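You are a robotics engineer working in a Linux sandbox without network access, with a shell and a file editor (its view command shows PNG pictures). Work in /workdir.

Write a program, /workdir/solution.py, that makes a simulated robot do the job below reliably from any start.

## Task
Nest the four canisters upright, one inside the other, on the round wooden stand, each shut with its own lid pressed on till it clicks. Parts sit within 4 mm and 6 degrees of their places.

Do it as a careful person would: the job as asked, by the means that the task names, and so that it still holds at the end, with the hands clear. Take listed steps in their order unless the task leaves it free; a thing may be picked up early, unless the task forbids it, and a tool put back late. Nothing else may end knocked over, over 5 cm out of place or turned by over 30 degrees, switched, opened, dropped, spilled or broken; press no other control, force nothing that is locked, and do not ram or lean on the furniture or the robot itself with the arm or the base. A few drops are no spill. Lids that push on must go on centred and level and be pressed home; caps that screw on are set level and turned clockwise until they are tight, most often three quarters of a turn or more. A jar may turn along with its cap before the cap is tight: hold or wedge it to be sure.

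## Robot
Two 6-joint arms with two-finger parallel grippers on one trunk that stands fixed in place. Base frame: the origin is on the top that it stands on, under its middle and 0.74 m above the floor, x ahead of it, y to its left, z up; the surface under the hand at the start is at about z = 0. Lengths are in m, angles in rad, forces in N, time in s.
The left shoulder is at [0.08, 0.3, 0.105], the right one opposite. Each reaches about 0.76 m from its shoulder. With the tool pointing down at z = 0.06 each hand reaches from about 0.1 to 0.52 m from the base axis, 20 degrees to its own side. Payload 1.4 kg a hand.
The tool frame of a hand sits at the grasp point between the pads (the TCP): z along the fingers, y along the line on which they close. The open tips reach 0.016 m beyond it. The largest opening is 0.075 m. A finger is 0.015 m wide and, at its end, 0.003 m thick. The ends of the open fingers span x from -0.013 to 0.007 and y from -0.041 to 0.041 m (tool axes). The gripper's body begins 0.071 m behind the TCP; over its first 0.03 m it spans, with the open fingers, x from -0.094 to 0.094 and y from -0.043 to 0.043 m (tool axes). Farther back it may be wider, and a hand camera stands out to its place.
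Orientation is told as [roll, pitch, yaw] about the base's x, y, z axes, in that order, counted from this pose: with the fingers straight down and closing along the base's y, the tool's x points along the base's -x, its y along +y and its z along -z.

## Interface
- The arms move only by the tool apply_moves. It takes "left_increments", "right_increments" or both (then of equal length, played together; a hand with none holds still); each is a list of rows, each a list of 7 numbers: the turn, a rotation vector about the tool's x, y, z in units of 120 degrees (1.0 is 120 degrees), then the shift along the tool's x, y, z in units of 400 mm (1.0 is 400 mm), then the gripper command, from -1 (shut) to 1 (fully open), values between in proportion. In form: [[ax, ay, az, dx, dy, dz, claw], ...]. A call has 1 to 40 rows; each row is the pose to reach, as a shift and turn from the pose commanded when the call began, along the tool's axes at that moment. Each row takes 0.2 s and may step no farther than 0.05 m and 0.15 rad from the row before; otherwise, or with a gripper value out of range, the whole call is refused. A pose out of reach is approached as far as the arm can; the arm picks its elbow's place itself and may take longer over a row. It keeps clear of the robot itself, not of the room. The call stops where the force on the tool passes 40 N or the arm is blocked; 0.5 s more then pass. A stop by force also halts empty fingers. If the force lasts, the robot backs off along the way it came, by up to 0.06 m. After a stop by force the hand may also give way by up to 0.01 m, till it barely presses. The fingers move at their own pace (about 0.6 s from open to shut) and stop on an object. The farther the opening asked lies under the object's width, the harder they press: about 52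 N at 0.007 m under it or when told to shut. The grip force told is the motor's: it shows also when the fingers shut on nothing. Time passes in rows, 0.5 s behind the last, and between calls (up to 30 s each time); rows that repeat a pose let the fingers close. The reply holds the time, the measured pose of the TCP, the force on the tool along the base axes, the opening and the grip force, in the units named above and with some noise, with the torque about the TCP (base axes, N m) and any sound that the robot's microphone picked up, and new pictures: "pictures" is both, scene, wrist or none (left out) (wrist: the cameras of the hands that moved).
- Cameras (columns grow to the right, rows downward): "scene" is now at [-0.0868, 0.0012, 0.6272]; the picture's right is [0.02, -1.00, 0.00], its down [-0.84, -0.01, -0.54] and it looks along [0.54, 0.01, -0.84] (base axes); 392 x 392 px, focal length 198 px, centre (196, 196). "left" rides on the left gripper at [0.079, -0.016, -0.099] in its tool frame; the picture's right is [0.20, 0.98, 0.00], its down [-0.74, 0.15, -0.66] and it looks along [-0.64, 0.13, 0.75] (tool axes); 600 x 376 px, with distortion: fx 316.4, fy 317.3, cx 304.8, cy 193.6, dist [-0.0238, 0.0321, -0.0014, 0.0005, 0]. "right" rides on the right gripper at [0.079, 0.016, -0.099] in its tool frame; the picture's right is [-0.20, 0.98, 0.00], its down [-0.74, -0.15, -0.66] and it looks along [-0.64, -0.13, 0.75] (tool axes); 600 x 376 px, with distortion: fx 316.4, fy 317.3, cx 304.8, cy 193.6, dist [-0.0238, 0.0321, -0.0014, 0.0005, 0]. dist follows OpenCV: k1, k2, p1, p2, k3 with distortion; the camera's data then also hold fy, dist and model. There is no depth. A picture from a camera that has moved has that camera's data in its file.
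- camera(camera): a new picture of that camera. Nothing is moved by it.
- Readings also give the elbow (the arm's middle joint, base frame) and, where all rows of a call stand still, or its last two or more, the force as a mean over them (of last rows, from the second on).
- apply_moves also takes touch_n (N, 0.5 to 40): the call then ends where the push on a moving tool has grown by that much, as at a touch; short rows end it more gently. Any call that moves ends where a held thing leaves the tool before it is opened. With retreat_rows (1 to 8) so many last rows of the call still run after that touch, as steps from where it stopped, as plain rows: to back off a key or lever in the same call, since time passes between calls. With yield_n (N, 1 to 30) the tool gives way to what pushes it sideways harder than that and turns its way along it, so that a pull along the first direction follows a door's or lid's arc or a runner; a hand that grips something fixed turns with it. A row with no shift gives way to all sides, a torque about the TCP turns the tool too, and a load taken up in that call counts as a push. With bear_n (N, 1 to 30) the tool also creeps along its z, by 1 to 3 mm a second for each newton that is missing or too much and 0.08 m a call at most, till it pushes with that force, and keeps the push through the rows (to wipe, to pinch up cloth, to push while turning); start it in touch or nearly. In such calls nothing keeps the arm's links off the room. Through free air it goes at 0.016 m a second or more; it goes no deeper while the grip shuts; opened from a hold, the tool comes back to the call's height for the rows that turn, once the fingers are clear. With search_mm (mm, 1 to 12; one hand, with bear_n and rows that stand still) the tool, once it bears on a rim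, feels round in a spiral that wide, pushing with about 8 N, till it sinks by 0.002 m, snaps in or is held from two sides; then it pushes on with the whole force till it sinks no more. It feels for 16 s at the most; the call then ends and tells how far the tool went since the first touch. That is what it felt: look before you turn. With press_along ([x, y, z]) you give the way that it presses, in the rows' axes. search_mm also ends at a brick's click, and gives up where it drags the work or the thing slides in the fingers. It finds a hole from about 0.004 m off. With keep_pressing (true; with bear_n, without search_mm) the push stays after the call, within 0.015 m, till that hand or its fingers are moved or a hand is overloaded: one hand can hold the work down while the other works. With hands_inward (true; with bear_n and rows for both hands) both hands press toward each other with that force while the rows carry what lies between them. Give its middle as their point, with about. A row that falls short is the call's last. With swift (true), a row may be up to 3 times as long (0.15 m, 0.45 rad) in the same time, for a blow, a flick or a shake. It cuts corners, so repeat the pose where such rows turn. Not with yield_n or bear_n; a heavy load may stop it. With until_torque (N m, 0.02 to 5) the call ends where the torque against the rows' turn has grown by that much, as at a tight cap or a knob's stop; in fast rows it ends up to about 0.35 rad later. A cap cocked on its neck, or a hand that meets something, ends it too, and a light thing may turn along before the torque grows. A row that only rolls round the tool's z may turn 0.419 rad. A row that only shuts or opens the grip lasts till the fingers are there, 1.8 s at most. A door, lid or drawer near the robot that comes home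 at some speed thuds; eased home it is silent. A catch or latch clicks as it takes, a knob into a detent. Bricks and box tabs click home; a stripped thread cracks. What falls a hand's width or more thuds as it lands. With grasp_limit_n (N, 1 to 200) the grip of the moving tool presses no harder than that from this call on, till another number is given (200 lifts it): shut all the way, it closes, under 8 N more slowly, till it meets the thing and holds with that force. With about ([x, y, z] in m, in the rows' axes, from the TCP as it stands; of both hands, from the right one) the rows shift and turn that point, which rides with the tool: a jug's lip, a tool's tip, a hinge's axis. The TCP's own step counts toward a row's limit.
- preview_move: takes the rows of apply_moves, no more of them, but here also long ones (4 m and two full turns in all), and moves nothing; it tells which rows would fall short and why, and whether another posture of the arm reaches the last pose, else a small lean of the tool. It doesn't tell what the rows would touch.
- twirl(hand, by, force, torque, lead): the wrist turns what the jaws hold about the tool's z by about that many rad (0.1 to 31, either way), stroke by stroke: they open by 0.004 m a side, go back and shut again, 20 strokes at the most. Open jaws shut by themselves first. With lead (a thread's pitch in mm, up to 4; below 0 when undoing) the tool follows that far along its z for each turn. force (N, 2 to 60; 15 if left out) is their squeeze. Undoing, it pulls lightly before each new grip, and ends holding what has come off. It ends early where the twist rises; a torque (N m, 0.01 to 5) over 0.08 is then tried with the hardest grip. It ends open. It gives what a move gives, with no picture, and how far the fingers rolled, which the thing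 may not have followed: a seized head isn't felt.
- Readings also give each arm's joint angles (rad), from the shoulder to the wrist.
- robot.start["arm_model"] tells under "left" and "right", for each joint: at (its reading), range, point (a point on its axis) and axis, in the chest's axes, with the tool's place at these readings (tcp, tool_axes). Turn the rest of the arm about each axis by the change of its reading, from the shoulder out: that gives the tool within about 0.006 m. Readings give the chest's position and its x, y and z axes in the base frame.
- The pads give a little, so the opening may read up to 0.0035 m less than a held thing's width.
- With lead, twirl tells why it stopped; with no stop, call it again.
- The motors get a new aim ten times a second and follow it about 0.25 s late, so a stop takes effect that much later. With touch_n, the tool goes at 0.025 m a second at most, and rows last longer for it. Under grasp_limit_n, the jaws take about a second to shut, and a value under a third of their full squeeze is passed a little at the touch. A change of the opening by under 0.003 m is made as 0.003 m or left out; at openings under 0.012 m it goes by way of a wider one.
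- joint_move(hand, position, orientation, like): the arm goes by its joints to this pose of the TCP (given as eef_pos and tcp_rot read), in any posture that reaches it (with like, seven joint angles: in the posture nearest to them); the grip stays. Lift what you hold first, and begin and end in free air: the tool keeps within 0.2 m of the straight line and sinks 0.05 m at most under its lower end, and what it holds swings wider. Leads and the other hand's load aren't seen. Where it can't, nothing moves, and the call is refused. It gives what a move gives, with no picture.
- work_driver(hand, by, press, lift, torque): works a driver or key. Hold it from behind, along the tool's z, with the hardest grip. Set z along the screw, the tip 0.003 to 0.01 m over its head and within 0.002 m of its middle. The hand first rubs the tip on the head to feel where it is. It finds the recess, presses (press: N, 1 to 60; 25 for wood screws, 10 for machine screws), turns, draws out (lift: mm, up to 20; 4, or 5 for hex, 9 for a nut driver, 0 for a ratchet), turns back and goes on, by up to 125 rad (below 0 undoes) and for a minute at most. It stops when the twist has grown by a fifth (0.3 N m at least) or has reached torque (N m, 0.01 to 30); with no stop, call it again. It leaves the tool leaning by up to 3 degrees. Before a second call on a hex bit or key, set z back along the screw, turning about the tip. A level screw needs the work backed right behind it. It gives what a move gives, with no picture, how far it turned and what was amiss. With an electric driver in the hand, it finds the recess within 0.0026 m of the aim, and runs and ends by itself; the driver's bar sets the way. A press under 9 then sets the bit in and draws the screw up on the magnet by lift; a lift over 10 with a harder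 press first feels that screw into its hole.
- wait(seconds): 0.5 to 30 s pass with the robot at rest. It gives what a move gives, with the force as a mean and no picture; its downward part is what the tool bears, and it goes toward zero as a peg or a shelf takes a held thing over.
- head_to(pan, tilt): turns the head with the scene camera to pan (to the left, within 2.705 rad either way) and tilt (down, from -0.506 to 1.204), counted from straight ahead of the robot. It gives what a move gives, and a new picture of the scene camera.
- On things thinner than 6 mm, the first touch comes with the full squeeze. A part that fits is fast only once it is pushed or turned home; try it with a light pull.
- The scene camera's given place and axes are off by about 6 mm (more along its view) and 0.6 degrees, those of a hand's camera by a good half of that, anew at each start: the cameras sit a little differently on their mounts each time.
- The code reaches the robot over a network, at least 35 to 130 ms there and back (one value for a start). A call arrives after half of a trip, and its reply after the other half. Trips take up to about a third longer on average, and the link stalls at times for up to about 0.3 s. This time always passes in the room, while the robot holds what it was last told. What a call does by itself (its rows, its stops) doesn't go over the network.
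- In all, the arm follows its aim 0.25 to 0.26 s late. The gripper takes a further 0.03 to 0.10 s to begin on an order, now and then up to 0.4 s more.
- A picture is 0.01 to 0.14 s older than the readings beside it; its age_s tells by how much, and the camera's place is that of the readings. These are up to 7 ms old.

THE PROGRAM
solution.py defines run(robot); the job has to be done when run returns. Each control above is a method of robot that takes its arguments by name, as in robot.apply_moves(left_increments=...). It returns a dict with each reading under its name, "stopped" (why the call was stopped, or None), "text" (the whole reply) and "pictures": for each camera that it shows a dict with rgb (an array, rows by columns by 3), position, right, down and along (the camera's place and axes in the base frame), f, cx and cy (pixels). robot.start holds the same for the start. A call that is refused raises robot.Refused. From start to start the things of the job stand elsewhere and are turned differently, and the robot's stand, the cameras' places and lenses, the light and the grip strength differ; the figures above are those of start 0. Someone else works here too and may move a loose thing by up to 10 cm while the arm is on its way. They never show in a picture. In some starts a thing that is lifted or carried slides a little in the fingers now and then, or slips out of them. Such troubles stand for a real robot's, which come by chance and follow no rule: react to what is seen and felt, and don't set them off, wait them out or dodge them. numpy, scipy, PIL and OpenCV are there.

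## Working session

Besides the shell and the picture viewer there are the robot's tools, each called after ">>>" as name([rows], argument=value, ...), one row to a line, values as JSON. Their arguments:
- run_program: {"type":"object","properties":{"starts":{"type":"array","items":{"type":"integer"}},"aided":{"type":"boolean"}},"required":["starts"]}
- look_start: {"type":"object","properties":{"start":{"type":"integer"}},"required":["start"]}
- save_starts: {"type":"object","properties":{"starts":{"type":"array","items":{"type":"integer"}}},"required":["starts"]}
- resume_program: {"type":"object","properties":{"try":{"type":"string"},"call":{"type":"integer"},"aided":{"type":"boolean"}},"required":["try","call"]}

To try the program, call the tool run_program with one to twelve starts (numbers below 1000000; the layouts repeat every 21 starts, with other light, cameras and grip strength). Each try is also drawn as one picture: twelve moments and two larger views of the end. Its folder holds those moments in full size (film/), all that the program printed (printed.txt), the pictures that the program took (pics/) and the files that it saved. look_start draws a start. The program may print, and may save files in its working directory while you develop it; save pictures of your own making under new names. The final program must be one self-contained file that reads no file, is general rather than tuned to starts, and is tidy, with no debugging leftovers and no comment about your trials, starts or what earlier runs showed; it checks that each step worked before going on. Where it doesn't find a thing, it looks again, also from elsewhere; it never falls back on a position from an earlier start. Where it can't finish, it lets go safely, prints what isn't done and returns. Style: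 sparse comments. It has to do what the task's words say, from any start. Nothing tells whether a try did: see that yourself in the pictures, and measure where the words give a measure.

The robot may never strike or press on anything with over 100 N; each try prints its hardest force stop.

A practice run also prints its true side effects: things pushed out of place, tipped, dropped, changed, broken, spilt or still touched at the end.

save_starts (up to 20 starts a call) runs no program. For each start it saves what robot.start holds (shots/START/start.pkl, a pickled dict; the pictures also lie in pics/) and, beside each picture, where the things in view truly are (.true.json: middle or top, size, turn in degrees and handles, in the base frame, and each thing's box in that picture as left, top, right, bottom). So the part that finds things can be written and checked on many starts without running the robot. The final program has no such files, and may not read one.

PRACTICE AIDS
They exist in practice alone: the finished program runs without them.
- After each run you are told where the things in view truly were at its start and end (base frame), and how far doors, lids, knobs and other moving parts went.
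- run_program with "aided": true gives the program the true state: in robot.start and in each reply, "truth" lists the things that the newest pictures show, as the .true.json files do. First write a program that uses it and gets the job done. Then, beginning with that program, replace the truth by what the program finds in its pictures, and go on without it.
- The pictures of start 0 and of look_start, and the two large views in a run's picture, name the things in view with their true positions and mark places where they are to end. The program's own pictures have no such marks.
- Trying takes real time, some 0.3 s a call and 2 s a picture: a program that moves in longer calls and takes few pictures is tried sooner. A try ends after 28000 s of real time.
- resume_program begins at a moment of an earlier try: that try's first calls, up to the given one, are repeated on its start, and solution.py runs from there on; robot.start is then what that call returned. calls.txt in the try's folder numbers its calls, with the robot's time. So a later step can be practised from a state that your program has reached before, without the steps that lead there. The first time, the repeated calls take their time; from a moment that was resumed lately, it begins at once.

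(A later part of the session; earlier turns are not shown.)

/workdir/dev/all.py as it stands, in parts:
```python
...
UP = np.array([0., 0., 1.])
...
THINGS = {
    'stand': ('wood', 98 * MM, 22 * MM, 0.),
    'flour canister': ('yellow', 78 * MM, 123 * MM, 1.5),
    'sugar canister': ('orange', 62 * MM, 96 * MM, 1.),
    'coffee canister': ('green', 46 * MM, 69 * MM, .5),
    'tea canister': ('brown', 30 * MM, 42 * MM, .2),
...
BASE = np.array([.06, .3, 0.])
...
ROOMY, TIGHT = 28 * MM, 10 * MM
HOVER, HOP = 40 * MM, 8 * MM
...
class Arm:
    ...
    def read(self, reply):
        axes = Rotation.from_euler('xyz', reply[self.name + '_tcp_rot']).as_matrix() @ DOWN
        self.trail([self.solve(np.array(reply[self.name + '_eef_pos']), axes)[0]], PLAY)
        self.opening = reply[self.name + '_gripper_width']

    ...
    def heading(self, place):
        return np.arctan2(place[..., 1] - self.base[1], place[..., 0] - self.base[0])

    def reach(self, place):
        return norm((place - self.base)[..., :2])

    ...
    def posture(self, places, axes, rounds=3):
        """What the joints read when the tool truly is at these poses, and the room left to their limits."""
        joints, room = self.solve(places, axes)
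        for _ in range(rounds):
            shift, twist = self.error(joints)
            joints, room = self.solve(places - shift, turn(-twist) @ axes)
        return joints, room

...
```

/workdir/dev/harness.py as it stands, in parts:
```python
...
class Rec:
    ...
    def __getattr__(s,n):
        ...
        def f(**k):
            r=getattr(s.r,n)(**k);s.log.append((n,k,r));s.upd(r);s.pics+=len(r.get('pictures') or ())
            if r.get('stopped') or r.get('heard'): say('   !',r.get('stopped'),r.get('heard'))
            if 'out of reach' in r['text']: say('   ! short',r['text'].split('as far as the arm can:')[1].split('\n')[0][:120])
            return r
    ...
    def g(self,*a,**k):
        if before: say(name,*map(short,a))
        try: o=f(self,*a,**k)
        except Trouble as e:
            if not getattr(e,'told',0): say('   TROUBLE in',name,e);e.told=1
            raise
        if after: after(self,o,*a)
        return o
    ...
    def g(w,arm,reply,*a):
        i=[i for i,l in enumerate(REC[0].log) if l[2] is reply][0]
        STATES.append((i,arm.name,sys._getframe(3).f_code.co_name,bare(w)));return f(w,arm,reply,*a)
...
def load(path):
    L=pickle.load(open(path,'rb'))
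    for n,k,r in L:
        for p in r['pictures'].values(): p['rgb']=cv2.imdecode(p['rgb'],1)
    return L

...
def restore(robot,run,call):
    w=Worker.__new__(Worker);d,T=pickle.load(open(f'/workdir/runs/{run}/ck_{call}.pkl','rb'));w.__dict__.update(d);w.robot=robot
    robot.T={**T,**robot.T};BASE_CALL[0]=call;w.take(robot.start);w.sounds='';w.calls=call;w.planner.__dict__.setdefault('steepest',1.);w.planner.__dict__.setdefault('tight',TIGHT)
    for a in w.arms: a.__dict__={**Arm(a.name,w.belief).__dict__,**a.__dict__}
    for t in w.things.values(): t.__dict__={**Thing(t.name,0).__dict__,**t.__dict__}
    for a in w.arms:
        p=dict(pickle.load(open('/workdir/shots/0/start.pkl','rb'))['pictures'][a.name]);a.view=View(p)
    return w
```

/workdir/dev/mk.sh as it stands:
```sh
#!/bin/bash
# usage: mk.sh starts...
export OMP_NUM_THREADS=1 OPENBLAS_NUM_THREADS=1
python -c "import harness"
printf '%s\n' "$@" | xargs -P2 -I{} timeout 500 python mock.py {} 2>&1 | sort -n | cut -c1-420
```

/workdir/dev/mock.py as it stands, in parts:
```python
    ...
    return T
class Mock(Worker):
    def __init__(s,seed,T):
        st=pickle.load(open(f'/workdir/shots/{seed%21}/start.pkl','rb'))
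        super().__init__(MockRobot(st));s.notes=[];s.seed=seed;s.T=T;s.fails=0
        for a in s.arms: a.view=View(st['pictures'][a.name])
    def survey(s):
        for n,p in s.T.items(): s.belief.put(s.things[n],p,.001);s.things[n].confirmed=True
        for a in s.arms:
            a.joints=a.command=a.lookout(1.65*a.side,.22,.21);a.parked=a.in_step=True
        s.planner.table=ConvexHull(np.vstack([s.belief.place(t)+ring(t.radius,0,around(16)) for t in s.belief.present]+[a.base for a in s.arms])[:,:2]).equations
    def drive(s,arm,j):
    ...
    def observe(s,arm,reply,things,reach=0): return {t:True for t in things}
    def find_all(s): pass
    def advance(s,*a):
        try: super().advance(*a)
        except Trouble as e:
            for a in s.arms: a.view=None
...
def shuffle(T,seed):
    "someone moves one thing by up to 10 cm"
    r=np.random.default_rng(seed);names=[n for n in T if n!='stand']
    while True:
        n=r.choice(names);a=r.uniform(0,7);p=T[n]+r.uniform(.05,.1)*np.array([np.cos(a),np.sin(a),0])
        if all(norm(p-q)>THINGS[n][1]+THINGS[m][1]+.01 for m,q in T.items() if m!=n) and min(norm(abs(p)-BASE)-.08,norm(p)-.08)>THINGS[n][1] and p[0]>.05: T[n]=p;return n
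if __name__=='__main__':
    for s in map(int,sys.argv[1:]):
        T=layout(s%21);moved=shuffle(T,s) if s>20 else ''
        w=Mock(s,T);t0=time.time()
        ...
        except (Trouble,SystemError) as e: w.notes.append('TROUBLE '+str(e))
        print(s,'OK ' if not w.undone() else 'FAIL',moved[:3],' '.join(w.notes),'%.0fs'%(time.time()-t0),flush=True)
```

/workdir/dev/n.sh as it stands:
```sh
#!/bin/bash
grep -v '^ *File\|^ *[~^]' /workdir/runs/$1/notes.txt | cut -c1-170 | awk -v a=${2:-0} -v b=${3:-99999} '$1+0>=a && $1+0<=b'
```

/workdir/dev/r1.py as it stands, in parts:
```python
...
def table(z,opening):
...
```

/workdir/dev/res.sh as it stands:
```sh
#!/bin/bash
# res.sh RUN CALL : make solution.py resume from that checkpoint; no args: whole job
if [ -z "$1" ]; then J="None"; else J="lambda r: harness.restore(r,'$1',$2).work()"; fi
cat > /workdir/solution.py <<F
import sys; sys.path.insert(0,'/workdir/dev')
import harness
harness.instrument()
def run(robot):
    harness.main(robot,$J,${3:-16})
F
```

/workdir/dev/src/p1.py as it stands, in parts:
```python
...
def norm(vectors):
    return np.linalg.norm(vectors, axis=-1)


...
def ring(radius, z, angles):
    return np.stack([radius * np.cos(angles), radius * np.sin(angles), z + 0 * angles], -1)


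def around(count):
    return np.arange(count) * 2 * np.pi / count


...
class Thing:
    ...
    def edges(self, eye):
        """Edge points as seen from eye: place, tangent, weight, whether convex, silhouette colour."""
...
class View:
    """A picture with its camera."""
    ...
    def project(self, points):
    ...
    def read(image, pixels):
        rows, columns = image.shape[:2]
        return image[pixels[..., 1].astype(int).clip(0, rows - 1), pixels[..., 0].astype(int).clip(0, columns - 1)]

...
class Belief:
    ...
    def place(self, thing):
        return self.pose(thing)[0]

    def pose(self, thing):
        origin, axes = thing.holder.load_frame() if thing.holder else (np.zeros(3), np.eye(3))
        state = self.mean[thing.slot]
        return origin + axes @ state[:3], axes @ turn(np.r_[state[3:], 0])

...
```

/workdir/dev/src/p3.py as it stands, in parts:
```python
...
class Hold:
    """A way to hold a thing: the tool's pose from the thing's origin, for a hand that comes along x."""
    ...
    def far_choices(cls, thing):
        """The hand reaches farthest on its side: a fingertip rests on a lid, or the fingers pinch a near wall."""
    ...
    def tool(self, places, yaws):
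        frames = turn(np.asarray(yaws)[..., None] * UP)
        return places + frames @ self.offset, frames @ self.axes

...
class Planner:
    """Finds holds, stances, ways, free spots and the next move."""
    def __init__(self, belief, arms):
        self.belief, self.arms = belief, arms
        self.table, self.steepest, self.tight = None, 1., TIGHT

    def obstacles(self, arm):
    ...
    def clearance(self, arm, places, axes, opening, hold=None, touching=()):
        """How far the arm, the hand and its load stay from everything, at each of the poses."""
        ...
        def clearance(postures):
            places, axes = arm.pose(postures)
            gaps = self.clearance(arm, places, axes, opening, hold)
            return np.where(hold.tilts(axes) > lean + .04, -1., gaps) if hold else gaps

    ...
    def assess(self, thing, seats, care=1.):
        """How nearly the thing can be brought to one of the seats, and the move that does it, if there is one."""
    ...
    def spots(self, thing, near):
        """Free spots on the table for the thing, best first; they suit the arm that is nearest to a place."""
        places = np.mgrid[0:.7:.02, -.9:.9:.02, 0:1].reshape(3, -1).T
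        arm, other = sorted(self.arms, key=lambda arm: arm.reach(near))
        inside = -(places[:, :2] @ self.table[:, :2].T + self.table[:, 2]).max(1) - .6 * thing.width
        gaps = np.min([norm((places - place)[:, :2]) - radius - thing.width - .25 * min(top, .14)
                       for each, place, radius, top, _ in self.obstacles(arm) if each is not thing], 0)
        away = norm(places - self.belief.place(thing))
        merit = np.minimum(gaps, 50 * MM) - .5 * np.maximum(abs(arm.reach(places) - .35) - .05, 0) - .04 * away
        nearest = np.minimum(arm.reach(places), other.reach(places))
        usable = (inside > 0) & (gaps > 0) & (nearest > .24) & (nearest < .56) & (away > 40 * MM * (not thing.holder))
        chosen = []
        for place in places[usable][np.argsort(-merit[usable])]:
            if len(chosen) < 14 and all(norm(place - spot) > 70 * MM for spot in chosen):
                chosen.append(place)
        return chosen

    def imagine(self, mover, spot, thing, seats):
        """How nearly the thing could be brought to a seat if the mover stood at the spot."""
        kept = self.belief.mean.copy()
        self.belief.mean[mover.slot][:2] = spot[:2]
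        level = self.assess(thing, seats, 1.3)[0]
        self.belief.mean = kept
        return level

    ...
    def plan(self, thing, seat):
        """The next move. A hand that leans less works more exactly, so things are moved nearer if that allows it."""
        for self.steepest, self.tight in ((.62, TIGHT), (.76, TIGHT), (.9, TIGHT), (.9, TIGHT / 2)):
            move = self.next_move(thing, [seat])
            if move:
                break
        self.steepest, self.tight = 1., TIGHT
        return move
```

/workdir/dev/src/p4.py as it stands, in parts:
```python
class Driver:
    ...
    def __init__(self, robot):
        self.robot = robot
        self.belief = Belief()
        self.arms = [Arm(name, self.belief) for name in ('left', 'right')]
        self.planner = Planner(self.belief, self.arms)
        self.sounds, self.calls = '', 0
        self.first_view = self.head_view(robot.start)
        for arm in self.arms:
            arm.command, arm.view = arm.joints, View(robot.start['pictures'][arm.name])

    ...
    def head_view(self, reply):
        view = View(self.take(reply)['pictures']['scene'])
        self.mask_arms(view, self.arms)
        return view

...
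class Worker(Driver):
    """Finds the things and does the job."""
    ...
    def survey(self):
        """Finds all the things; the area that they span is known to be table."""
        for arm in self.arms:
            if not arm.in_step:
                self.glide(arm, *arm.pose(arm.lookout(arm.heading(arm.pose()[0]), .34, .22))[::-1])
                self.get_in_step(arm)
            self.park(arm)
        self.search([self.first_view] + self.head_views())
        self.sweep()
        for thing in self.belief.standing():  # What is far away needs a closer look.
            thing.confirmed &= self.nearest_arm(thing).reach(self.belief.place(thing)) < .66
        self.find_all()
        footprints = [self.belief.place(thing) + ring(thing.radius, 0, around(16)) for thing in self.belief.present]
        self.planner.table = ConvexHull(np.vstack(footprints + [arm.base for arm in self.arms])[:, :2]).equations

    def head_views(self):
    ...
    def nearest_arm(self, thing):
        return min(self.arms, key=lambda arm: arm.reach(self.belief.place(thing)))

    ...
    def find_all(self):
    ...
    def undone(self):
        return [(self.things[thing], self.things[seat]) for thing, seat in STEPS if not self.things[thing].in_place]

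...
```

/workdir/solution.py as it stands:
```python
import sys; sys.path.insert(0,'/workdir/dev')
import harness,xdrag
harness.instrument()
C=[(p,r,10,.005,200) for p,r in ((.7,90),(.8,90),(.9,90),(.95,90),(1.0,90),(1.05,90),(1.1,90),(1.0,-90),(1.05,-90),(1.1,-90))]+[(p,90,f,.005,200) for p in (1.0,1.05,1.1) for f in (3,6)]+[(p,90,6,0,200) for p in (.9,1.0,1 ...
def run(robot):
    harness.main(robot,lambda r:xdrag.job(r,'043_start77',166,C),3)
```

```bash
cd /workdir/dev; awk 'length>120' src/*.py; ./mk.sh 0 4 5 10 11 14; ./res.sh; python - <<'E'
from harness import *
import time
w=Worker.__new__(Worker);d,T=pickle.load(open('/workdir/runs/043_start74/ck_47.pkl','rb'));w.__dict__.update(d);w.planner.tight=TIGHT
t=time.time();m=w.planner.plan(*w.undone()[0]);print(m and (m[0].name,m[1].thing.name,m[1].pitch,m[3]),time.time()-t)
E
```

```text
0 OK   r:tea/0.05>(0.30,-0.02) l:tin/0.05 l:tea/0.05 r:sma/0.60>(0.30,-0.02) l:sma/0.05 l:cof/0.33 r:med/0.20 r:flo/0.33 r:sug/0.74 l:lar/0.60 14s
4 OK   r:tea/0.74>(0.44,0.12) l:tin/0.05 l:tea/0.20 r:sma/0.86>(0.34,0.18) l:sma/0.05 l:cof/0.60 r:med/0.60 r:flo/0.20 r:sug/0.60 r:lar/0.20 13s
5 OK   r:tea/0.05>(0.32,0.00) l:tin/0.20 l:tea/0.20 r:sma/0.46>(0.34,0.02) l:sma/0.05 l:cof/0.33 r:med/0.20 r:flo/0.20 r:sug/0.60 l:DRAG lar/0.70>(0.57,0.05) l:lar/0.60>(0.28,0.02) r:lar/0.33 13s
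10 OK   r:tea/0.05>(0.22,0.04) l:tin/0.05 l:tea/0.05 r:DRAG sma/0.80>(0.54,-0.57) r:sma/0.60 r:cof/0.46 r:med/0.46 r:flo/0.20 r:sug/0.60 r:lar/0.60 11s
11 OK   r:tea/0.90FETCH>(0.44,-0.36) r:tin/0.60 r:tea/0.05 r:DRAG sma/0.70>(0.63,-0.29) r:sma/0.60 r:cof/0.33 r:med/0.33 r:flo/0.20 r:sug/0.60 r:lar/0.33 14s
14 OK   r:tea/0.74>(0.18,0.04) l:tin/0.05 r:tea/0.05 r:sug/0.05>(0.16,0.06) r:DRAG sma/1.05>(0.72,-0.34) r:DRAG sma/0.70>(0.63,-0.37) r:sma/0.60 l:cof/0.33 r:med/0.46 r:flo/0.20 r:sug/0.60 r:lar/0.33 22s
None 70.01408863067627
```

```bash
cd /workdir/dev; cat > far2.py <<'E'
from harness import *
np.set_printoptions(precision=0,suppress=True,linewidth=200)
w=Worker.__new__(Worker);d,T=pickle.load(open('/workdir/runs/043_start74/ck_47.pkl','rb'));w.__dict__.update(d);w.planner.tight=TIGHT
P=w.planner;B=w.belief;thing=w.things['tea canister'];arm=w.arms[1];place=B.place(thing)
allp=list(B.present)
for hold in Hold.far_choices(thing):
  if abs(hold.pitch-.95)<.01 or abs(hold.pitch-1)<.01:
    for aside in (0,-.3,.3):
        yaw=arm.heading(place);l=np.arange(0,.3,.01);path=np.vstack([place+HOVER/2*UP,place-ring(l,0,yaw+aside+0*l)])
        places,axes=hold.tool(path,np.full(len(path),yaw));n=(arm.reach(path)>.55).sum()+1
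        out=[]
        for t in allp:
            if t is thing: continue
            B.present=[thing,t];g=P.clearance(arm,places,axes,hold.opening,hold,(thing,))[:n]
            B.present=[thing];g0=P.clearance(arm,places,axes,hold.opening,hold,(thing,))[:n]
            if g.min()<g0.min()-1e-6: out.append('%s %.0f@%d'%(t.name[:3],g.min()*1e3,g.argmin()))
        B.present=allp
        print('%.2f'%hold.pitch,aside,'room %.3f'%arm.posture(places,axes,1)[1][:n].min(),'alone %.0f@%d'%(g0.min()*1e3,g0.argmin()),out)
E
python far2.py
```

```text
0.95 0 room 0.042 alone 12@1 ['flo -12@0', 'med -3@22']
0.95 -0.3 room 0.042 alone 12@1 ['flo -12@0', 'med -10@20']
0.95 0.3 room 0.042 alone 12@1 ['flo -41@24', 'med 11@16']
0.95 0 room 0.023 alone 12@1 ['flo -41@22', 'med 2@22']
0.95 -0.3 room 0.023 alone 12@1 ['flo -18@24', 'med -10@20']
0.95 0.3 room 0.023 alone 12@1 ['flo -34@24']
1.00 0 room 0.085 alone 8@1 ['flo -14@22', 'med -7@21']
1.00 -0.3 room 0.085 alone 8@1 ['flo 5@1', 'med -14@20']
1.00 0.3 room 0.085 alone 8@1 ['flo -50@24', 'med 4@15']
1.00 0 room 0.067 alone 8@1 ['flo -48@22', 'med 2@22']
1.00 -0.3 room 0.067 alone 8@1 ['flo -29@24', 'med -14@20']
1.00 0.3 room 0.067 alone 8@1 ['flo -37@24']
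```

```bash
cd /workdir/dev; cat > far3.py <<'E'
from harness import *
np.set_printoptions(precision=2,suppress=True,linewidth=200)
w=Worker.__new__(Worker);d,T=pickle.load(open('/workdir/runs/043_start74/ck_47.pkl','rb'));w.__dict__.update(d);w.planner.tight=TIGHT/2
P=w.planner;B=w.belief;tea=w.things['tea canister'];flour=w.things['flour canister']
seats=P.spots(tea,B.place(w.things['tiny lid']))[:3]
print(P.assess(tea,seats)[0],[(t.name[:3],P.imagine(t,np.full(2,9.),tea,seats)) for t in B.present if t is not tea])
for m in (flour,w.things['medium lid']):
  S=P.spots(m,B.place(tea));print([(s[:2].round(2).tolist(),P.imagine(m,s,tea,seats),P.assess(m,[s])[0]) for s in S])
print(P.table)
E
python far3.py
```

```text
1.0 [('sta', 1.0), ('flo', 4), ('sug', 1.0), ('cof', 1.0), ('lar', 1.0), ('med', 1.0), ('sma', 1.0), ('tin', 1.0)]
[([0.34, -0.5], 1.0, 5), ([0.32, -0.42], 1.0, 5), ([0.4, -0.46], 1.0, 5)]
[([0.54, -0.46], 1.0, 5), ([0.5, -0.4], 1.0, 5), ([0.58, -0.38], 1.0, 5), ([0.54, -0.54], 1.0, 5), ([0.22, 0.12], 1.0, 5), ([0.6, -0.3], 1.0, 5), ([0.5, -0.04], 1.0, 5), ([0.6, -0.16], 1.0, 5)]
[[-1.   -0.    0.06]
 [ 1.   -0.06 -0.83]
 [ 0.46  0.89 -0.29]
 [ 0.56  0.83 -0.33]
 [ 0.75  0.66 -0.39]
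 [-0.16 -0.99 -0.49]
 [-0.2  -0.98 -0.47]
 [-0.74 -0.67 -0.16]
 [-0.56 -0.83 -0.29]
 [ 0.98  0.2  -0.72]
 [ 0.83  0.56 -0.49]
 [ 0.2  -0.98 -0.75]
 [ 0.56 -0.83 -0.94]
 [ 0.98 -0.2  -0.89]
 [ 0.83 -0.56 -0.99]]
```

```bash
cd /workdir/dev; python - <<'E'
from harness import *
ims=[]
for s in range(21):
    st=pickle.load(open(f'/workdir/shots/{s}/start.pkl','rb'));v=View(st['pictures']['scene']);im=np.array(st['pictures']['scene']['rgb'])[...,::-1].copy()
    for side in ('left','right'):
        p=np.array(st[side+'_eef_pos'])*[1,1,0]
        for q in v.project(p+ring(.1,0,around(16))): cv2.circle(im,tuple(q.astype(int)),1,(0,0,255),-1)
    cv2.putText(im,str(s),(5,25),0,.8,(255,0,0),2);ims.append(cv2.resize(im[20:330],None,fx=.62,fy=.62,interpolation=cv2.INTER_AREA))
cv2.imwrite('m0.png',np.vstack([np.hstack(ims[i:i+7]) for i in range(0,21,7)]))
E
```

```text
(no output)
```

View /workdir/dev/m0.png

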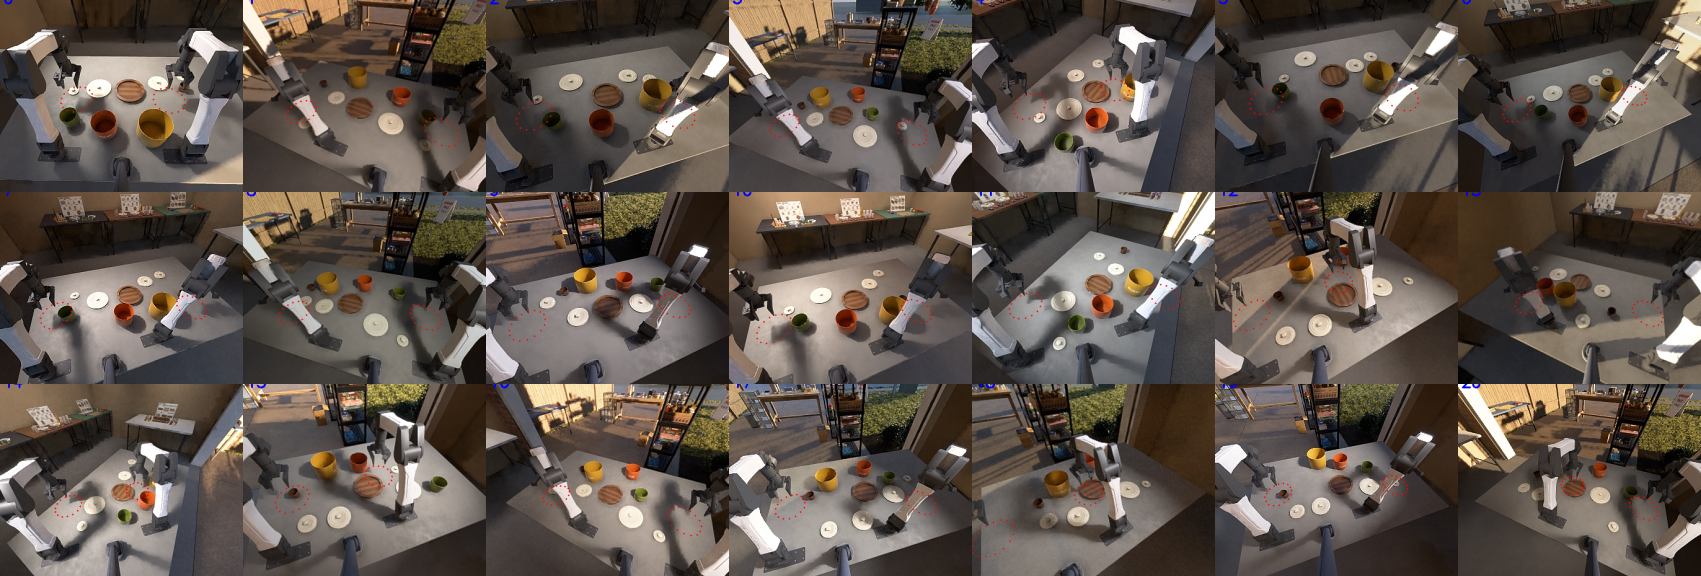

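```bash
cd /workdir/dev; python - <<'E'
from harness import *
ims=[]
for s in (4,11,14,12,18,13):
    st=pickle.load(open(f'/workdir/shots/{s}/start.pkl','rb'));v=View(st['pictures']['scene']);im=np.array(st['pictures']['scene']['rgb'])[...,::-1].copy()
    im=(255*(im/255.)**.6).astype(np.uint8)
    for side in ('left','right'):
        p=np.array(st[side+'_eef_pos'])*[1,1,0]
        for q in v.project(np.vstack([p,p+ring(.05,0,around(12))])): cv2.circle(im,tuple(q.astype(int)),1,(0,0,255),-1)
    cv2.putText(im,str(s),(5,45),0,.8,(255,0,0),2);ims.append(cv2.resize(im[20:392],None,fx=1.2,fy=1.2))
cv2.imwrite('m0.png',np.vstack([np.hstack(ims[i:i+3]) for i in range(0,6,3)]))
E
```

```text
(no output)
```

View /workdir/dev/m0.png

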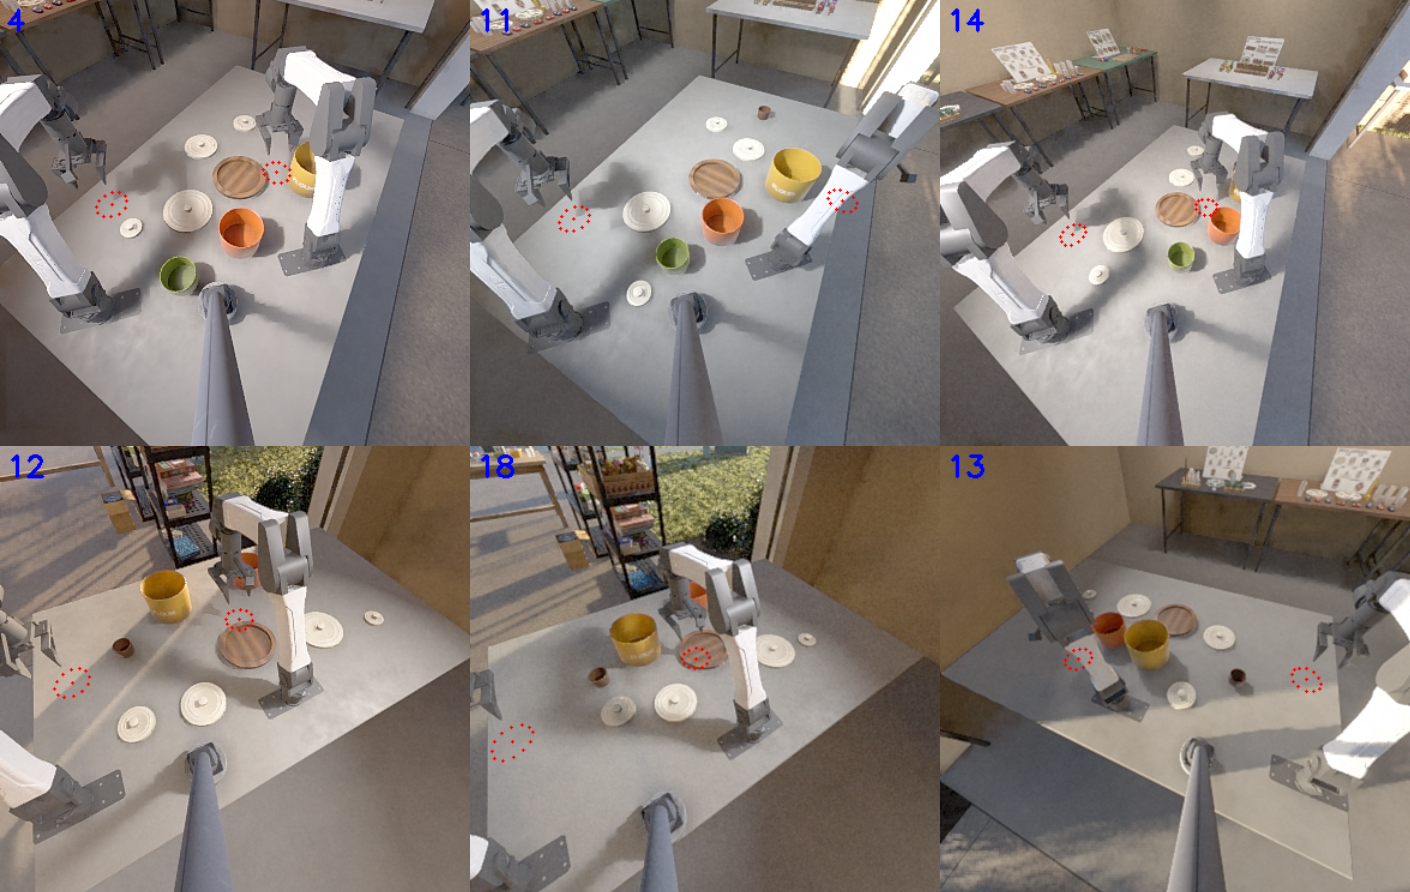

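```bash
cd /workdir/dev; nproc; python - <<'E'
def sub(f,a,b):
    s=open(f).read();assert s.count(a)==1,(f,a,s.count(a));open(f,'w').write(s.replace(a,b))
sub('src/p3.py','''        self.table, self.steepest, self.tight = None, 1., TIGHT
''','''        self.table, self.steepest, self.is_bold = None, 1., False
        self.under_hands = None

    @property
    def tight(self):
        return TIGHT / 2 if self.is_bold else TIGHT
''')
sub('src/p3.py','''        inside = -(places[:, :2] @ self.table[:, :2].T + self.table[:, 2]).max(1) - .6 * thing.width
''','''        edges = ConvexHull(np.vstack(self.table + self.under_hands * self.is_bold)[:, :2]).equations
        inside = -(places[:, :2] @ edges[:, :2].T + edges[:, 2]).max(1) - .6 * thing.width
''')
sub('src/p3.py','''        """The next move. A hand that leans less works more exactly, so things are moved nearer if that allows it."""
        for self.steepest, self.tight in ((.62, TIGHT), (.76, TIGHT), (.9, TIGHT), (.9, TIGHT / 2)):''','''        """The next move. A hand that leans less works more exactly, so things are moved nearer if that allows it.

        A bold plan is the last resort: it keeps less clearance and uses more of the table.
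        """
        for self.steepest, self.is_bold in ((.62, False), (.76, False), (.9, False), (.9, True)):''')
sub('src/p3.py','self.steepest, self.tight = 1., TIGHT','self.steepest, self.is_bold = 1., False')
sub('src/p4.py','''        footprints = [self.belief.place(thing) + ring(thing.radius, 0, around(16)) for thing in self.belief.present]
        self.planner.table = ConvexHull(np.vstack(footprints + [arm.base for arm in self.arms])[:, :2]).equations
''','''        footprints = [self.belief.place(thing) + ring(thing.radius, 0, around(16)) for thing in self.belief.present]
        self.planner.table = footprints + [arm.base for arm in self.arms]
''')
sub('src/p4.py','''        self.first_view = self.head_view(robot.start)
''','''        self.first_view = self.head_view(robot.start)
        self.planner.under_hands = [arm.pose()[0] for arm in self.arms]
''')
sub('harness.py',"w.planner.__dict__.setdefault('tight',TIGHT)","upgrade(w)")
open('harness.py','a').write('''
def upgrade(w):
    P=w.planner;P.__dict__.pop('tight',0);P.__dict__.setdefault('is_bold',False);P.__dict__.setdefault('under_hands',[np.array([.396,.296,0]),np.array([.396,-.296,0])])
    if isinstance(P.table,np.ndarray):
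        from scipy.spatial import HalfspaceIntersection
        P.table=[np.r_[p,0] for p in HalfspaceIntersection(P.table,np.array([.15,0.])).intersections]
''')
sub('mock.py',"s.planner.table=ConvexHull(np.vstack([s.belief.place(t)+ring(t.radius,0,around(16)) for t in s.belief.present]+[a.base for a in s.arms])[:,:2]).equations","s.planner.table=[s.belief.place(t)+ring(t.radius,0,around(16)) for t in s.belief.present]+[a.base for a in s.arms]")
sub('mock.py',"moved=shuffle(T,s) if s>20 else ''","moved=jitter(T,s) if s>=1000 else shuffle(T,s) if s>20 else ''")
sub('mock.py',"if __name__==","""def jitter(T,seed):
    r=np.random.default_rng(seed)
    for n in list(T)*2:
        for _ in range(200):
            p=T[n]+np.r_[r.normal(0,.025,2),0]
            if all(norm(p-q)>THINGS[n][1]+THINGS[m][1]+.02 for m,q in T.items() if m!=n) and min(norm(abs(p)-BASE)-.08,norm(p)-.08)>THINGS[n][1] and p[0]>.05 and norm(abs(p)-BASE)<(.5 if n=='stand' else .77 if 'lid' in n else .74): T[n]=p;break
    return ''
if __name__==""")
sub('mock.py',"    def find_all(s): pass\n","""    def find_all(s): pass
    def use(s,arm):
        super().use(arm)
""")
sub('mock.py',"class Mock(Worker):","""_nm=Planner.next_move
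def _next(P,*a):
    m=_nm(P,*a)
    if m and P.is_bold and len(a)==2: BOLD.append(1)
    return m
Planner.next_move=_next;BOLD=[]
class Mock(Worker):""")
sub('mock.py',"moved[:3],' '.join","moved[:3],'BOLD'*len(BOLD),' '.join")
sub('why.py',"P=w.planner;","upgrade(w);P=w.planner;")
E
python - <<'E'
import sys;sys.path.insert(0,'/workdir/dev')
from harness import *
import time
w=Worker.__new__(Worker);d,T=pickle.load(open('/workdir/runs/043_start74/ck_47.pkl','rb'));w.__dict__.update(d);upgrade(w)
t=time.time();m=w.planner.plan(*w.undone()[0]);print(m and (m[0].name,m[1].thing.name,m[1].pitch,m[3].round(2).tolist()),time.time()-t)
E
./res.sh
```

```text
2
('right', 'flour canister', np.float64(0.6000000000000001), [0.54, -0.04, 0.0]) 65.57392263412476
```

```bash
cd /workdir/dev; rm -rf /tmp/mk; mkdir /tmp/mk; python -c "import harness"; export OMP_NUM_THREADS=1 OPENBLAS_NUM_THREADS=1; (for s in $(seq 1008 1049); do timeout 900 nice -n 19 python mock.py $s >> /tmp/mk/out.txt 2>&1 || echo "$s TIMEOUT" >> /tmp/mk/out.txt; done) > /dev/null 2>&1 &
echo started
```

```text
started
```

>>> run_program(starts=[74,77,95,98], aided=true)

```text
start 74: the program ran to its end; ended at 872 s after 427 calls; force stops 0; side effects: none; picture: runs/047_start74/film.png
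truly, at the start (base frame, m): wooden stand middle [0.424, -0.213, 0.011], turned -137.0 degrees; flour canister middle [0.312, -0.459, 0.062], turned -140.0 degrees; sugar canister middle [0.212, -0.166, 0.048], turned 138.0 degrees; coffee canister middle [0.152, 0.002, 0.035], turned 163.0 degrees; tea canister middle [0.741, -0.571, 0.021], turned -26.0 degrees; large canister lid middle [0.354, 0.055, 0.014], turned 15.0 degrees; medium canister lid middle [0.541, -0.408, 0.014], turned -42.0 degrees; small canister lid middle [0.745, -0.333, 0.014], turned 166.0 degrees; tiny canister lid middle [0.088, 0.117, 0.014], turned 87.0 degrees
truly, at the end (base frame, m): wooden stand middle [0.424, -0.213, 0.011], turned -137.0 degrees; flour canister middle [0.424, -0.212, 0.072], turned -105.0 degrees; large canister lid middle [0.424, -0.212, 0.139], turned -22.0 degrees
159 => tea [ 0. -1. 4.] nudges 0; 268 => coffee [ 1. -1. 4.] nudges 1; 335 => flour [ 0. 1. 10.] nudges 0; 362 => sugar [ 0. -1. 4.] nudges 0; 401 => flour [ 0. 1. 10.] nudges 0; 402 calls 403 pics 105 real 970 cpu 125

start 77: the program ran to its end; ended at 912 s after 441 calls; force stops 0; side effects: none; picture: runs/047_start77/film.png
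truly, at the start (base frame, m): wooden stand middle [0.407, -0.159, 0.011], turned 135.0 degrees; flour canister middle [0.418, -0.505, 0.062], turned -138.0 degrees; sugar canister middle [0.243, -0.307, 0.048], turned -24.0 degrees; coffee canister middle [0.168, -0.107, 0.035], turned -57.0 degrees; large canister lid middle [0.341, 0.085, 0.014], turned 51.0 degrees; medium canister lid middle [0.612, -0.241, 0.014], turned 58.0 degrees; small canister lid middle [0.825, -0.394, 0.014], turned -131.0 degrees; tiny canister lid middle [0.195, 0.181, 0.014], turned 39.0 degrees
truly, at the end (base frame, m): wooden stand middle [0.407, -0.159, 0.011], turned 135.0 degrees; flour canister middle [0.409, -0.16, 0.072], turned -69.0 degrees; sugar canister middle [0.408, -0.159, 0.062], turned -22.0 degrees; large canister lid middle [0.409, -0.16, 0.139], turned 19.0 degrees; small canister lid middle [0.408, -0.159, 0.093], turned -145.0 degrees
145 => tea [1. 0. 4.] nudges 0; 217 => MOVED flour 0.52/-1.00 err 27; 275 => coffee [0. 0. 4.] nudges 0; 317 => MOVED flour 0.52/-1.00 err 40; 349 => flour [ 1. -1. 10.] nudges 0; 375 => sugar [-1. 1. 4.] nudges 0; 413 => flour [ 2. -1. 10.] nudges 0; 415 calls 416 pics 110 real 894 cpu 61

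start 95: the program ran to its end; ended at 854 s after 415 calls; force stops 0; side effects: none; picture: runs/047_start95/film.png
truly, at the start (base frame, m): wooden stand middle [0.424, -0.213, 0.011], turned -137.0 degrees; flour canister middle [0.312, -0.459, 0.062], turned -140.0 degrees; sugar canister middle [0.212, -0.166, 0.048], turned 138.0 degrees; coffee canister middle [0.152, 0.002, 0.035], turned 163.0 degrees; tea canister middle [0.741, -0.571, 0.021], turned -26.0 degrees; large canister lid middle [0.354, 0.055, 0.014], turned 15.0 degrees; medium canister lid middle [0.541, -0.408, 0.014], turned -42.0 degrees; small canister lid middle [0.745, -0.333, 0.014], turned 166.0 degrees; tiny canister lid middle [0.088, 0.117, 0.014], turned 87.0 degrees
truly, at the end (base frame, m): wooden stand middle [0.424, -0.213, 0.011], turned -137.0 degrees; flour canister middle [0.424, -0.212, 0.072], turned -99.0 degrees; sugar canister middle [0.424, -0.212, 0.062], turned 150.0 degrees; large canister lid middle [0.424, -0.212, 0.139], turned -22.0 degrees; medium canister lid middle [0.424, -0.212, 0.116], turned -16.0 degrees; small canister lid middle [0.424, -0.213, 0.093], turned -129.0 degrees
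158 => tea [ 0. -1. 4.] nudges 0; 256 => coffee [0. 0. 4.] nudges 0; 325 => flour [ 0. 1. 10.] nudges 0; 353 => sugar [0. 0. 4.] nudges 0; 390 => flour [ 0. 1. 10.] nudges 0; 391 calls 392 pics 102 real 854 cpu 56

start 98: the program ran to its end; ended at 997 s after 482 calls; force stops 0; side effects: none; picture: runs/047_start98/film.png
truly, at the start (base frame, m): wooden stand middle [0.407, -0.159, 0.011], turned 135.0 degrees; flour canister middle [0.418, -0.505, 0.062], turned -138.0 degrees; sugar canister middle [0.243, -0.307, 0.048], turned -24.0 degrees; coffee canister middle [0.168, -0.107, 0.035], turned -57.0 degrees; tea canister middle [0.591, -0.56, 0.021], turned 138.0 degrees; large canister lid middle [0.341, 0.085, 0.014], turned 51.0 degrees; medium canister lid middle [0.612, -0.241, 0.014], turned 58.0 degrees; small canister lid middle [0.825, -0.394, 0.014], turned -131.0 degrees; tiny canister lid middle [0.195, 0.181, 0.014], turned 39.0 degrees
truly, at the end (base frame, m): wooden stand middle [0.407, -0.159, 0.011], turned 135.0 degrees; flour canister middle [0.408, -0.159, 0.072], turned -125.0 degrees; sugar canister middle [0.407, -0.159, 0.062], turned 2.0 degrees; coffee canister middle [0.408, -0.158, 0.052], turned -75.0 degrees; tea canister middle [0.407, -0.157, 0.043], turned -113.0 degrees; large canister lid middle [0.408, -0.159, 0.139], turned 20.0 degrees; tiny canister lid middle [0.407, -0.157, 0.07], turned -54.0 degrees
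53 T grasp the tea is not where it was; 56 => MOVED flour 0.74/-1.00 err 11; 182 => tea [-1. 0. 4.] nudges 2; 182 T advance no way to bring the small lid to the coffee; 323 => coffee [1. 0. 4.] nudges 0; 388 => flour [ 1. -1. 10.] nudges 0; 416 => sugar [-1. 1. 4.] nudges 0; 455 => flour [ 1. 0. 10.] nudges 0; 457 calls 458 pics 125 real 1050 cpu 126
```

```bash
cd /workdir/dev; ./n.sh 047_start98 180 262 | grep -v ' see \|stays\|park\|bear' | cut -c1-140; echo; ./n.sh 047_start77 212 226 | cut -c1-150;  cut -c1-60 /tmp/mk/out.txt | awk '{print $1,$2,$3}' | tr '\n' ';'
```

```text
180 advance tea coffee
182     check tea true [-1.  0.  4.] tilt 0 believed [-1.6  0.2  4. ]
182     => tea [-1.  0.  4.] tilt 0 nudges 2
182 advance small lid coffee
182    TROUBLE in advance no way to bring the small lid to the coffee canister
182 inspect coffee
184 inspect small lid
186 advance small lid coffee
187 pick right flour p0.33 y-77 -0.244
198     held [   9.4   76.2 -113.9   -6.2   16. ] planned [   4.5   77.  -115.8] w 2.7 lag [-4.1 11.1  0.6  3.9 -3.7 -1.2]
198 deliver right [180.  60.   0.]
203     let go 
205 advance small lid coffee
206 pick right sugar p0.05 y61 -0.038
216     held [  6.2 -59.1 -91.2  11.3   2.9] planned [  3.2 -61.  -89.8] w 4.6 lag [-1.5 -2.4 -4.4  2.4  3.2  1.2]
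216 deliver right [ 360. -380.    0.]
221     let go 
223 advance small lid coffee
224 drag right small lid p1.10 y0 -0.117 [ 731.9 -447.5   -0. ]
239 inspect small lid
242 advance small lid coffee
243 drag right small lid p0.70 y0 -0.210 [ 619.  -419.4    0. ]
259 inspect small lid
261 advance small lid coffee
262 pick right small lid p0.60 y-0 -0.219

216     see sma+57/44/0.2
217     => MOVED flour 0.52/-1.00 err 27
217     held [  7.2  -0.  -29.4   0.7   0.1] planned [  6.6   0.  -31.5] w 22.8 lag [ 3.9 11.8 -3.   7.6 -1.4  2.5]
217 deliver right coffee
220     see sma+63/48/0.1 cof+45/60/0.7 sug+64/68/5.5 sta+56/64/0.8
222     see sma+55/34/0.1 cof+55/71/1.3 sug+72/63/1.3 sta+50/61/3.3 lar+58/85/0.5
1008 OK r:tea/0.86>(0.36,0.26);1009 OK l:tea/0.46>(0.18,0.08);1010 OK r:tea/0.05>(0.34,0.04);1011 OK l:tin/0.46;1012 OK r:sma/0.86>(0.54,-0.36);1013 FAIL r:tea/0.05>(0.30,0.06);1014 OK r:tea/0.86>(0.36,0.22);1015 OK r:tea/0.05>(0.28,0.00);1016 OK l:tin/0.60;1017 OK l:tea/0.60>(0.18,0.06);1018 OK r:tea/0.05>(0.18,0.02);1019 OK r:tea/0.85FETCH>(0.34,-0.04);1020 OK r:tin/0.46;1021 OK l:tin/0.86>(0.18,-0.02);1022 OK r:flo/0.33>(0.40,-0.50);1023 OK l:tea/0.05>(0.34,-0.02);1024 OK l:flo/0.46>(0.54,0.40);1025 OK l:tea/0.05>(0.30,-0.04);1026 OK r:tin/0.33;1027 FAIL l:tea/0.05>(0.36,0.00);1028 OK l:tin/0.46;1029 OK r:tea/0.20>(0.36,0.06);1030 OK l:tin/0.60;1031 OK r:tea/0.86>(0.36,0.26);1032 OK l:tea/0.20>(0.18,0.08);1033 OK r:tea/0.74>(0.18,0.00);1034 OK r:tea/0.33>(0.30,0.04);1035 OK r:tea/0.20>(0.32,0.00);1036 OK r:tea/0.05>(0.24,0.06);1037 OK l:tin/0.20;1038 OK l:tea/0.60>(0.18,0.08);1039 OK r:tea/0.20>(0.16,0.02);1040 OK r:tea/0.70FETCH>(0.44,-0.38);1041 OK r:tin/0.60;1042 OK l:tin/0.86>(0.32,0.00);1043 OK r:flo/0.33>(0.44,-0.46);1044 OK l:tea/0.05>(0.34,-0.04);1045 OK l:tea/0.86>(0.38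,-0.06);1046 OK l:tea/0.05>(0.32,0.00);1047 OK r:tin/0.33;1048 OK l:tea/0.05>(0.34,-0.02);1049 OK l:tin/0.46;
```

```bash
cd /workdir/dev; grep 'FAIL\|BOLD' /tmp/mk/out.txt | cut -c1-600; ls ../runs/047_start98/ck_18*; cat > far4.py <<'E'
from harness import *
np.set_printoptions(precision=0,suppress=True,linewidth=200)
w=Worker.__new__(Worker);d,T=pickle.load(open('/workdir/runs/%s/ck_%s.pkl'%tuple(sys.argv[1:3]),'rb'));w.__dict__.update(d);upgrade(w)
P=w.planner;B=w.belief;thing=w.undone()[0][0];arm=w.nearest_arm(thing);place=B.place(thing)
allp=list(B.present);print(thing.name,arm.reach(place),[(t.name[:3],B.place(t)[:2].round(2).tolist()) for t in B.present])
for hold in Hold.far_choices(thing):
        yaw=arm.heading(place);l=np.arange(0,.06,.01);path=np.vstack([place+HOVER/2*UP,place-ring(l,0,yaw+0*l)])
        places,axes=hold.tool(path,np.full(len(path),yaw))
        out=[];room=arm.posture(places,axes,1)[1].min()
        if room<0: continue
        for t in allp:
            if t is thing: continue
            B.present=[thing,t];g=P.clearance(arm,places,axes,hold.opening,hold,(thing,))
            B.present=[thing];g0=P.clearance(arm,places,axes,hold.opening,hold,(thing,))
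            if g.min()<g0.min()-1e-6: out.append('%s %.0f@%d'%(t.name[:3],g.min()*1e3,g.argmin()))
        B.present=allp
        print('%.2f'%hold.pitch,'room %.3f'%room,'alone %.0f@%d'%(g0.min()*1e3,g0.argmin()),out)
E
python far4.py 047_start98 182; python far4.py 047_start77 145
```

```text
1013 FAIL   r:tea/0.05>(0.30,0.06) l:tin/0.20 l:tea/0.20 r:sma/0.33>(0.30,0.06) l:sma/0.05 l:cof/0.33 r:med/0.20 r:flo/0.33 r:sug/0.60 TROUBLE STUCK no way to bring the large lid to the flour canister 15s
1027 FAIL   l:tea/0.05>(0.36,0.00) r:tin/0.05 r:tea/0.33 TROUBLE STUCK no way to bring the small lid to the coffee canister 13s
../runs/047_start98/ck_180.pkl
../runs/047_start98/ck_182.pkl
small lid 0.784348002555229 [('sta', [0.42, -0.16]), ('flo', [0.51, -0.41]), ('sug', [0.25, -0.31]), ('cof', [0.18, -0.11]), ('tea', [0.18, -0.11]), ('lar', [0.35, 0.08]), ('med', [0.62, -0.24]), ('sma', [0.84, -0.39])]
1.00 room 0.004 alone 22@1 ['flo -21@1', 'sug -15@1', 'med 14@6']
1.00 room 0.009 alone 22@1 ['flo -33@1', 'sug -15@1']
1.05 room 0.045 alone 22@1 ['flo -25@1', 'sug -12@0', 'med 10@6']
1.05 room 0.049 alone 22@1 ['flo -40@4', 'sug -12@0']
1.10 room 0.082 alone 22@1 ['flo -27@6', 'sug -1@1', 'med 5@6']
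1.10 room 0.087 alone 22@1 ['flo -49@4', 'sug 1@1']
1.15 room 0.116 alone 22@1 ['flo -29@2', 'sug 3@1', 'med 1@6']
1.15 room 0.120 alone 22@1 ['flo -59@5', 'sug 4@1']
1.20 room 0.145 alone 18@1 ['flo -32@3', 'sug 4@1', 'med -3@6']
1.20 room 0.150 alone 18@1 ['flo -69@5', 'sug 6@1']
small lid 0.7746603385815126 [('sta', [0.41, -0.16]), ('flo', [0.42, -0.51]), ('sug', [0.25, -0.31]), ('cof', [0.17, -0.11]), ('tea', [0.17, -0.11]), ('lar', [0.35, 0.08]), ('med', [0.62, -0.25]), ('sma', [0.83, -0.4])]
1.00 room 0.004 alone 22@1 ['sug -9@0', 'med 15@6']
1.00 room 0.014 alone 22@1 ['flo 12@1', 'sug -8@0']
1.05 room 0.044 alone 22@1 ['sug 1@1', 'med 10@6']
1.05 room 0.054 alone 22@1 ['flo 14@1', 'sug 2@1']
1.10 room 0.082 alone 22@1 ['sug 4@1', 'med 6@6']
1.10 room 0.090 alone 22@1 ['flo 11@6', 'sug 5@1']
1.15 room 0.115 alone 22@1 ['sug 6@1', 'med 1@6']
1.15 room 0.123 alone 22@1 ['flo 6@6', 'sug 7@1']
1.20 room 0.145 alone 18@1 ['sug 7@1', 'med -3@6']
1.20 room 0.152 alone 18@1 ['flo 3@6', 'sug 8@1']
```

```bash
cd /workdir/dev; python why.py 1013 | cut -c1-330 | grep -v '\. \. \. \. \. \. \. \. \. | put \. \. \. \. \. \. \. \. \.'; python why.py 1027 | cut -c1-330 | grep -v '\. \. \. \. \. \. \. \. \. | put \. \. \. \. \. \. \. \. \.'
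```

```text
large lid flour canister [('sta', [0.42, -0.07]), ('flo', [0.42, -0.07]), ('sug', [0.42, -0.07]), ('lar', [0.66, -0.02])]
left reach 0.68 0.51
  0.60 pick . . . . . . . . . | put 41 41 41 . . . . . .
  0.74 pick . . . . . . . . . | put 29 29 29 29 29 . . . .
  0.86 pick . . . . . . . . . | put 20 20 20 20 20 . . . .
right reach 0.66 0.43
  0.33 pick . . . . . . . . . | put 66 66 66 . . . . . .
  0.46 pick . . . . . . . . . | put 54 54 54 54 54 . . . .
  0.60 pick . . . . . . . . . | put 41 41 41 41 41 41 41 . .
  0.74 pick . . . . . . . . . | put 29 29 29 29 29 29 29 . .
  0.86 pick -15 . . . . . . . . | put 20 20 20 20 20 20 20 . .
1.0
large lid [([0.44, -0.34], 5), ([0.36, -0.34], 5), ([0.44, -0.42], 5), ([0.36, -0.42], 5), ([0.4, -0.48], 5), ([0.32, -0.48], 5), ([0.36, -0.54], 5), ([0.2, 0.06], 5), ([0.5, -0.38], 5), ([0.3, -0.38], 5), ([0.48, -0.48], 5), ([0.5, -0.3], 5), ([0.26, -0.44], 5), ([0.18, -0.02], 5)]
flour canister [([0.42, -0.3], 4), ([0.22, 0.06], 4), ([0.36, -0.34], 4), ([0.42, -0.38], 4), ([0.36, -0.42], 4), ([0.42, -0.46], 4), ([0.32, -0.48], 4), ([0.38, -0.52], 4), ([0.2, -0.02], 4), ([0.48, -0.34], 4), ([0.32, -0.28], 4), ([0.48, -0.42], 4), ([0.3, -0.38], 4), ([0.52, -0.28], 4)]
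route from now [('left', [1.65, 0.22, 0.21, 0.0, 0.25, -0.0], array([0.1])), ('right', [0.58, 0.38, 0.22, -0.0, 0.34, 0.0], array([0.1]))]
small lid coffee canister [('sta', [0.33, -0.18]), ('flo', [0.6, -0.04]), ('sug', [0.57, -0.24]), ('cof', [0.42, -0.53]), ('tea', [0.42, -0.53]), ('lar', [0.26, -0.39]), ('med', [0.21, -0.02]), ('sma', [0.17, 0.19])]
left reach 0.15 0.90
  0.05 pick -20 -21 0 -2 25 25 25 25 25 | put . . . . . . . . .
  0.20 pick -35 -33 -9 -6 25 25 25 25 25 | put . . . . . . . . .
  0.33 pick -45 -41 -14 -8 24 25 25 25 25 | put . . . . . . . . .
  0.46 pick -53 -47 -18 -8 19 25 25 25 25 | put . . . . . . . . .
  0.60 pick -60 -51 -20 -8 10 22 22 25 25 | put . . . . . . . . .
  0.74 pick . -53 -21 -7 2 20 20 . . | put . . . . . . . . .
  0.86 pick . -53 -21 -6 -2 19 19 . . | put . . . . . . . . .
right reach 0.51 0.43
  0.20 pick . . . . . . . . . | put 80 80 80 80 80 80 80 . .
  0.33 pick -28 -16 -37 -15 -35 . . . . | put 76 76 76 76 76 76 76 . .
  0.46 pick -23 -15 -27 -14 -21 -25 -14 . . | put 68 68 68 68 68 68 68 . .
  0.60 pick -16 -14 -14 -13 -9 -28 -9 . . | put 60 60 60 60 60 60 60 60 60
  0.74 pick -9 -11 -9 -13 -9 -30 -9 . . | put 53 53 53 53 53 53 53 . .
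  0.86 pick -9 -9 -9 -21 -9 -33 -9 . . | put 49 49 49 49 49 49 49 . .
1.5
small lid [([0.18, -0.58], 5), ([0.24, -0.62], 5), ([0.38, 0.02], 5), ([0.2, -0.68], 5), ([0.44, -0.36], 5), ([0.34, 0.08], 5), ([0.26, 0.14], 5), ([0.2, 0.1], 1.0), ([0.24, -0.54], 5), ([0.38, -0.32], 1.0), ([0.42, 0.08], 5), ([0.42, -0.04], 5), ([0.34, 0.16], 5), ([0.32, -0.62], 5)]
coffee canister [([0.36, 0.04], 5), ([0.4, 0.1], 5), ([0.32, 0.1], 5), ([0.36, 0.16], 5), ([0.44, 0.18], 5), ([0.4, 0.24], 5), ([0.36, 0.3], 5), ([0.48, 0.12], 5), ([0.32, 0.24], 5), ([0.42, 0.0], 5), ([0.12, 0.06], 5), ([0.44, -0.08], 5), ([0.42, -0.34], 1.5), ([0.48, -0.4], 1.5)]
route from now [('left', [1.65, 0.22, 0.21, 0.0, 0.25, -0.0], array([0.])), ('right', [-0.56, 0.43, 0.12, -0.0, 0.16, -0.0], array([0.]))]
```

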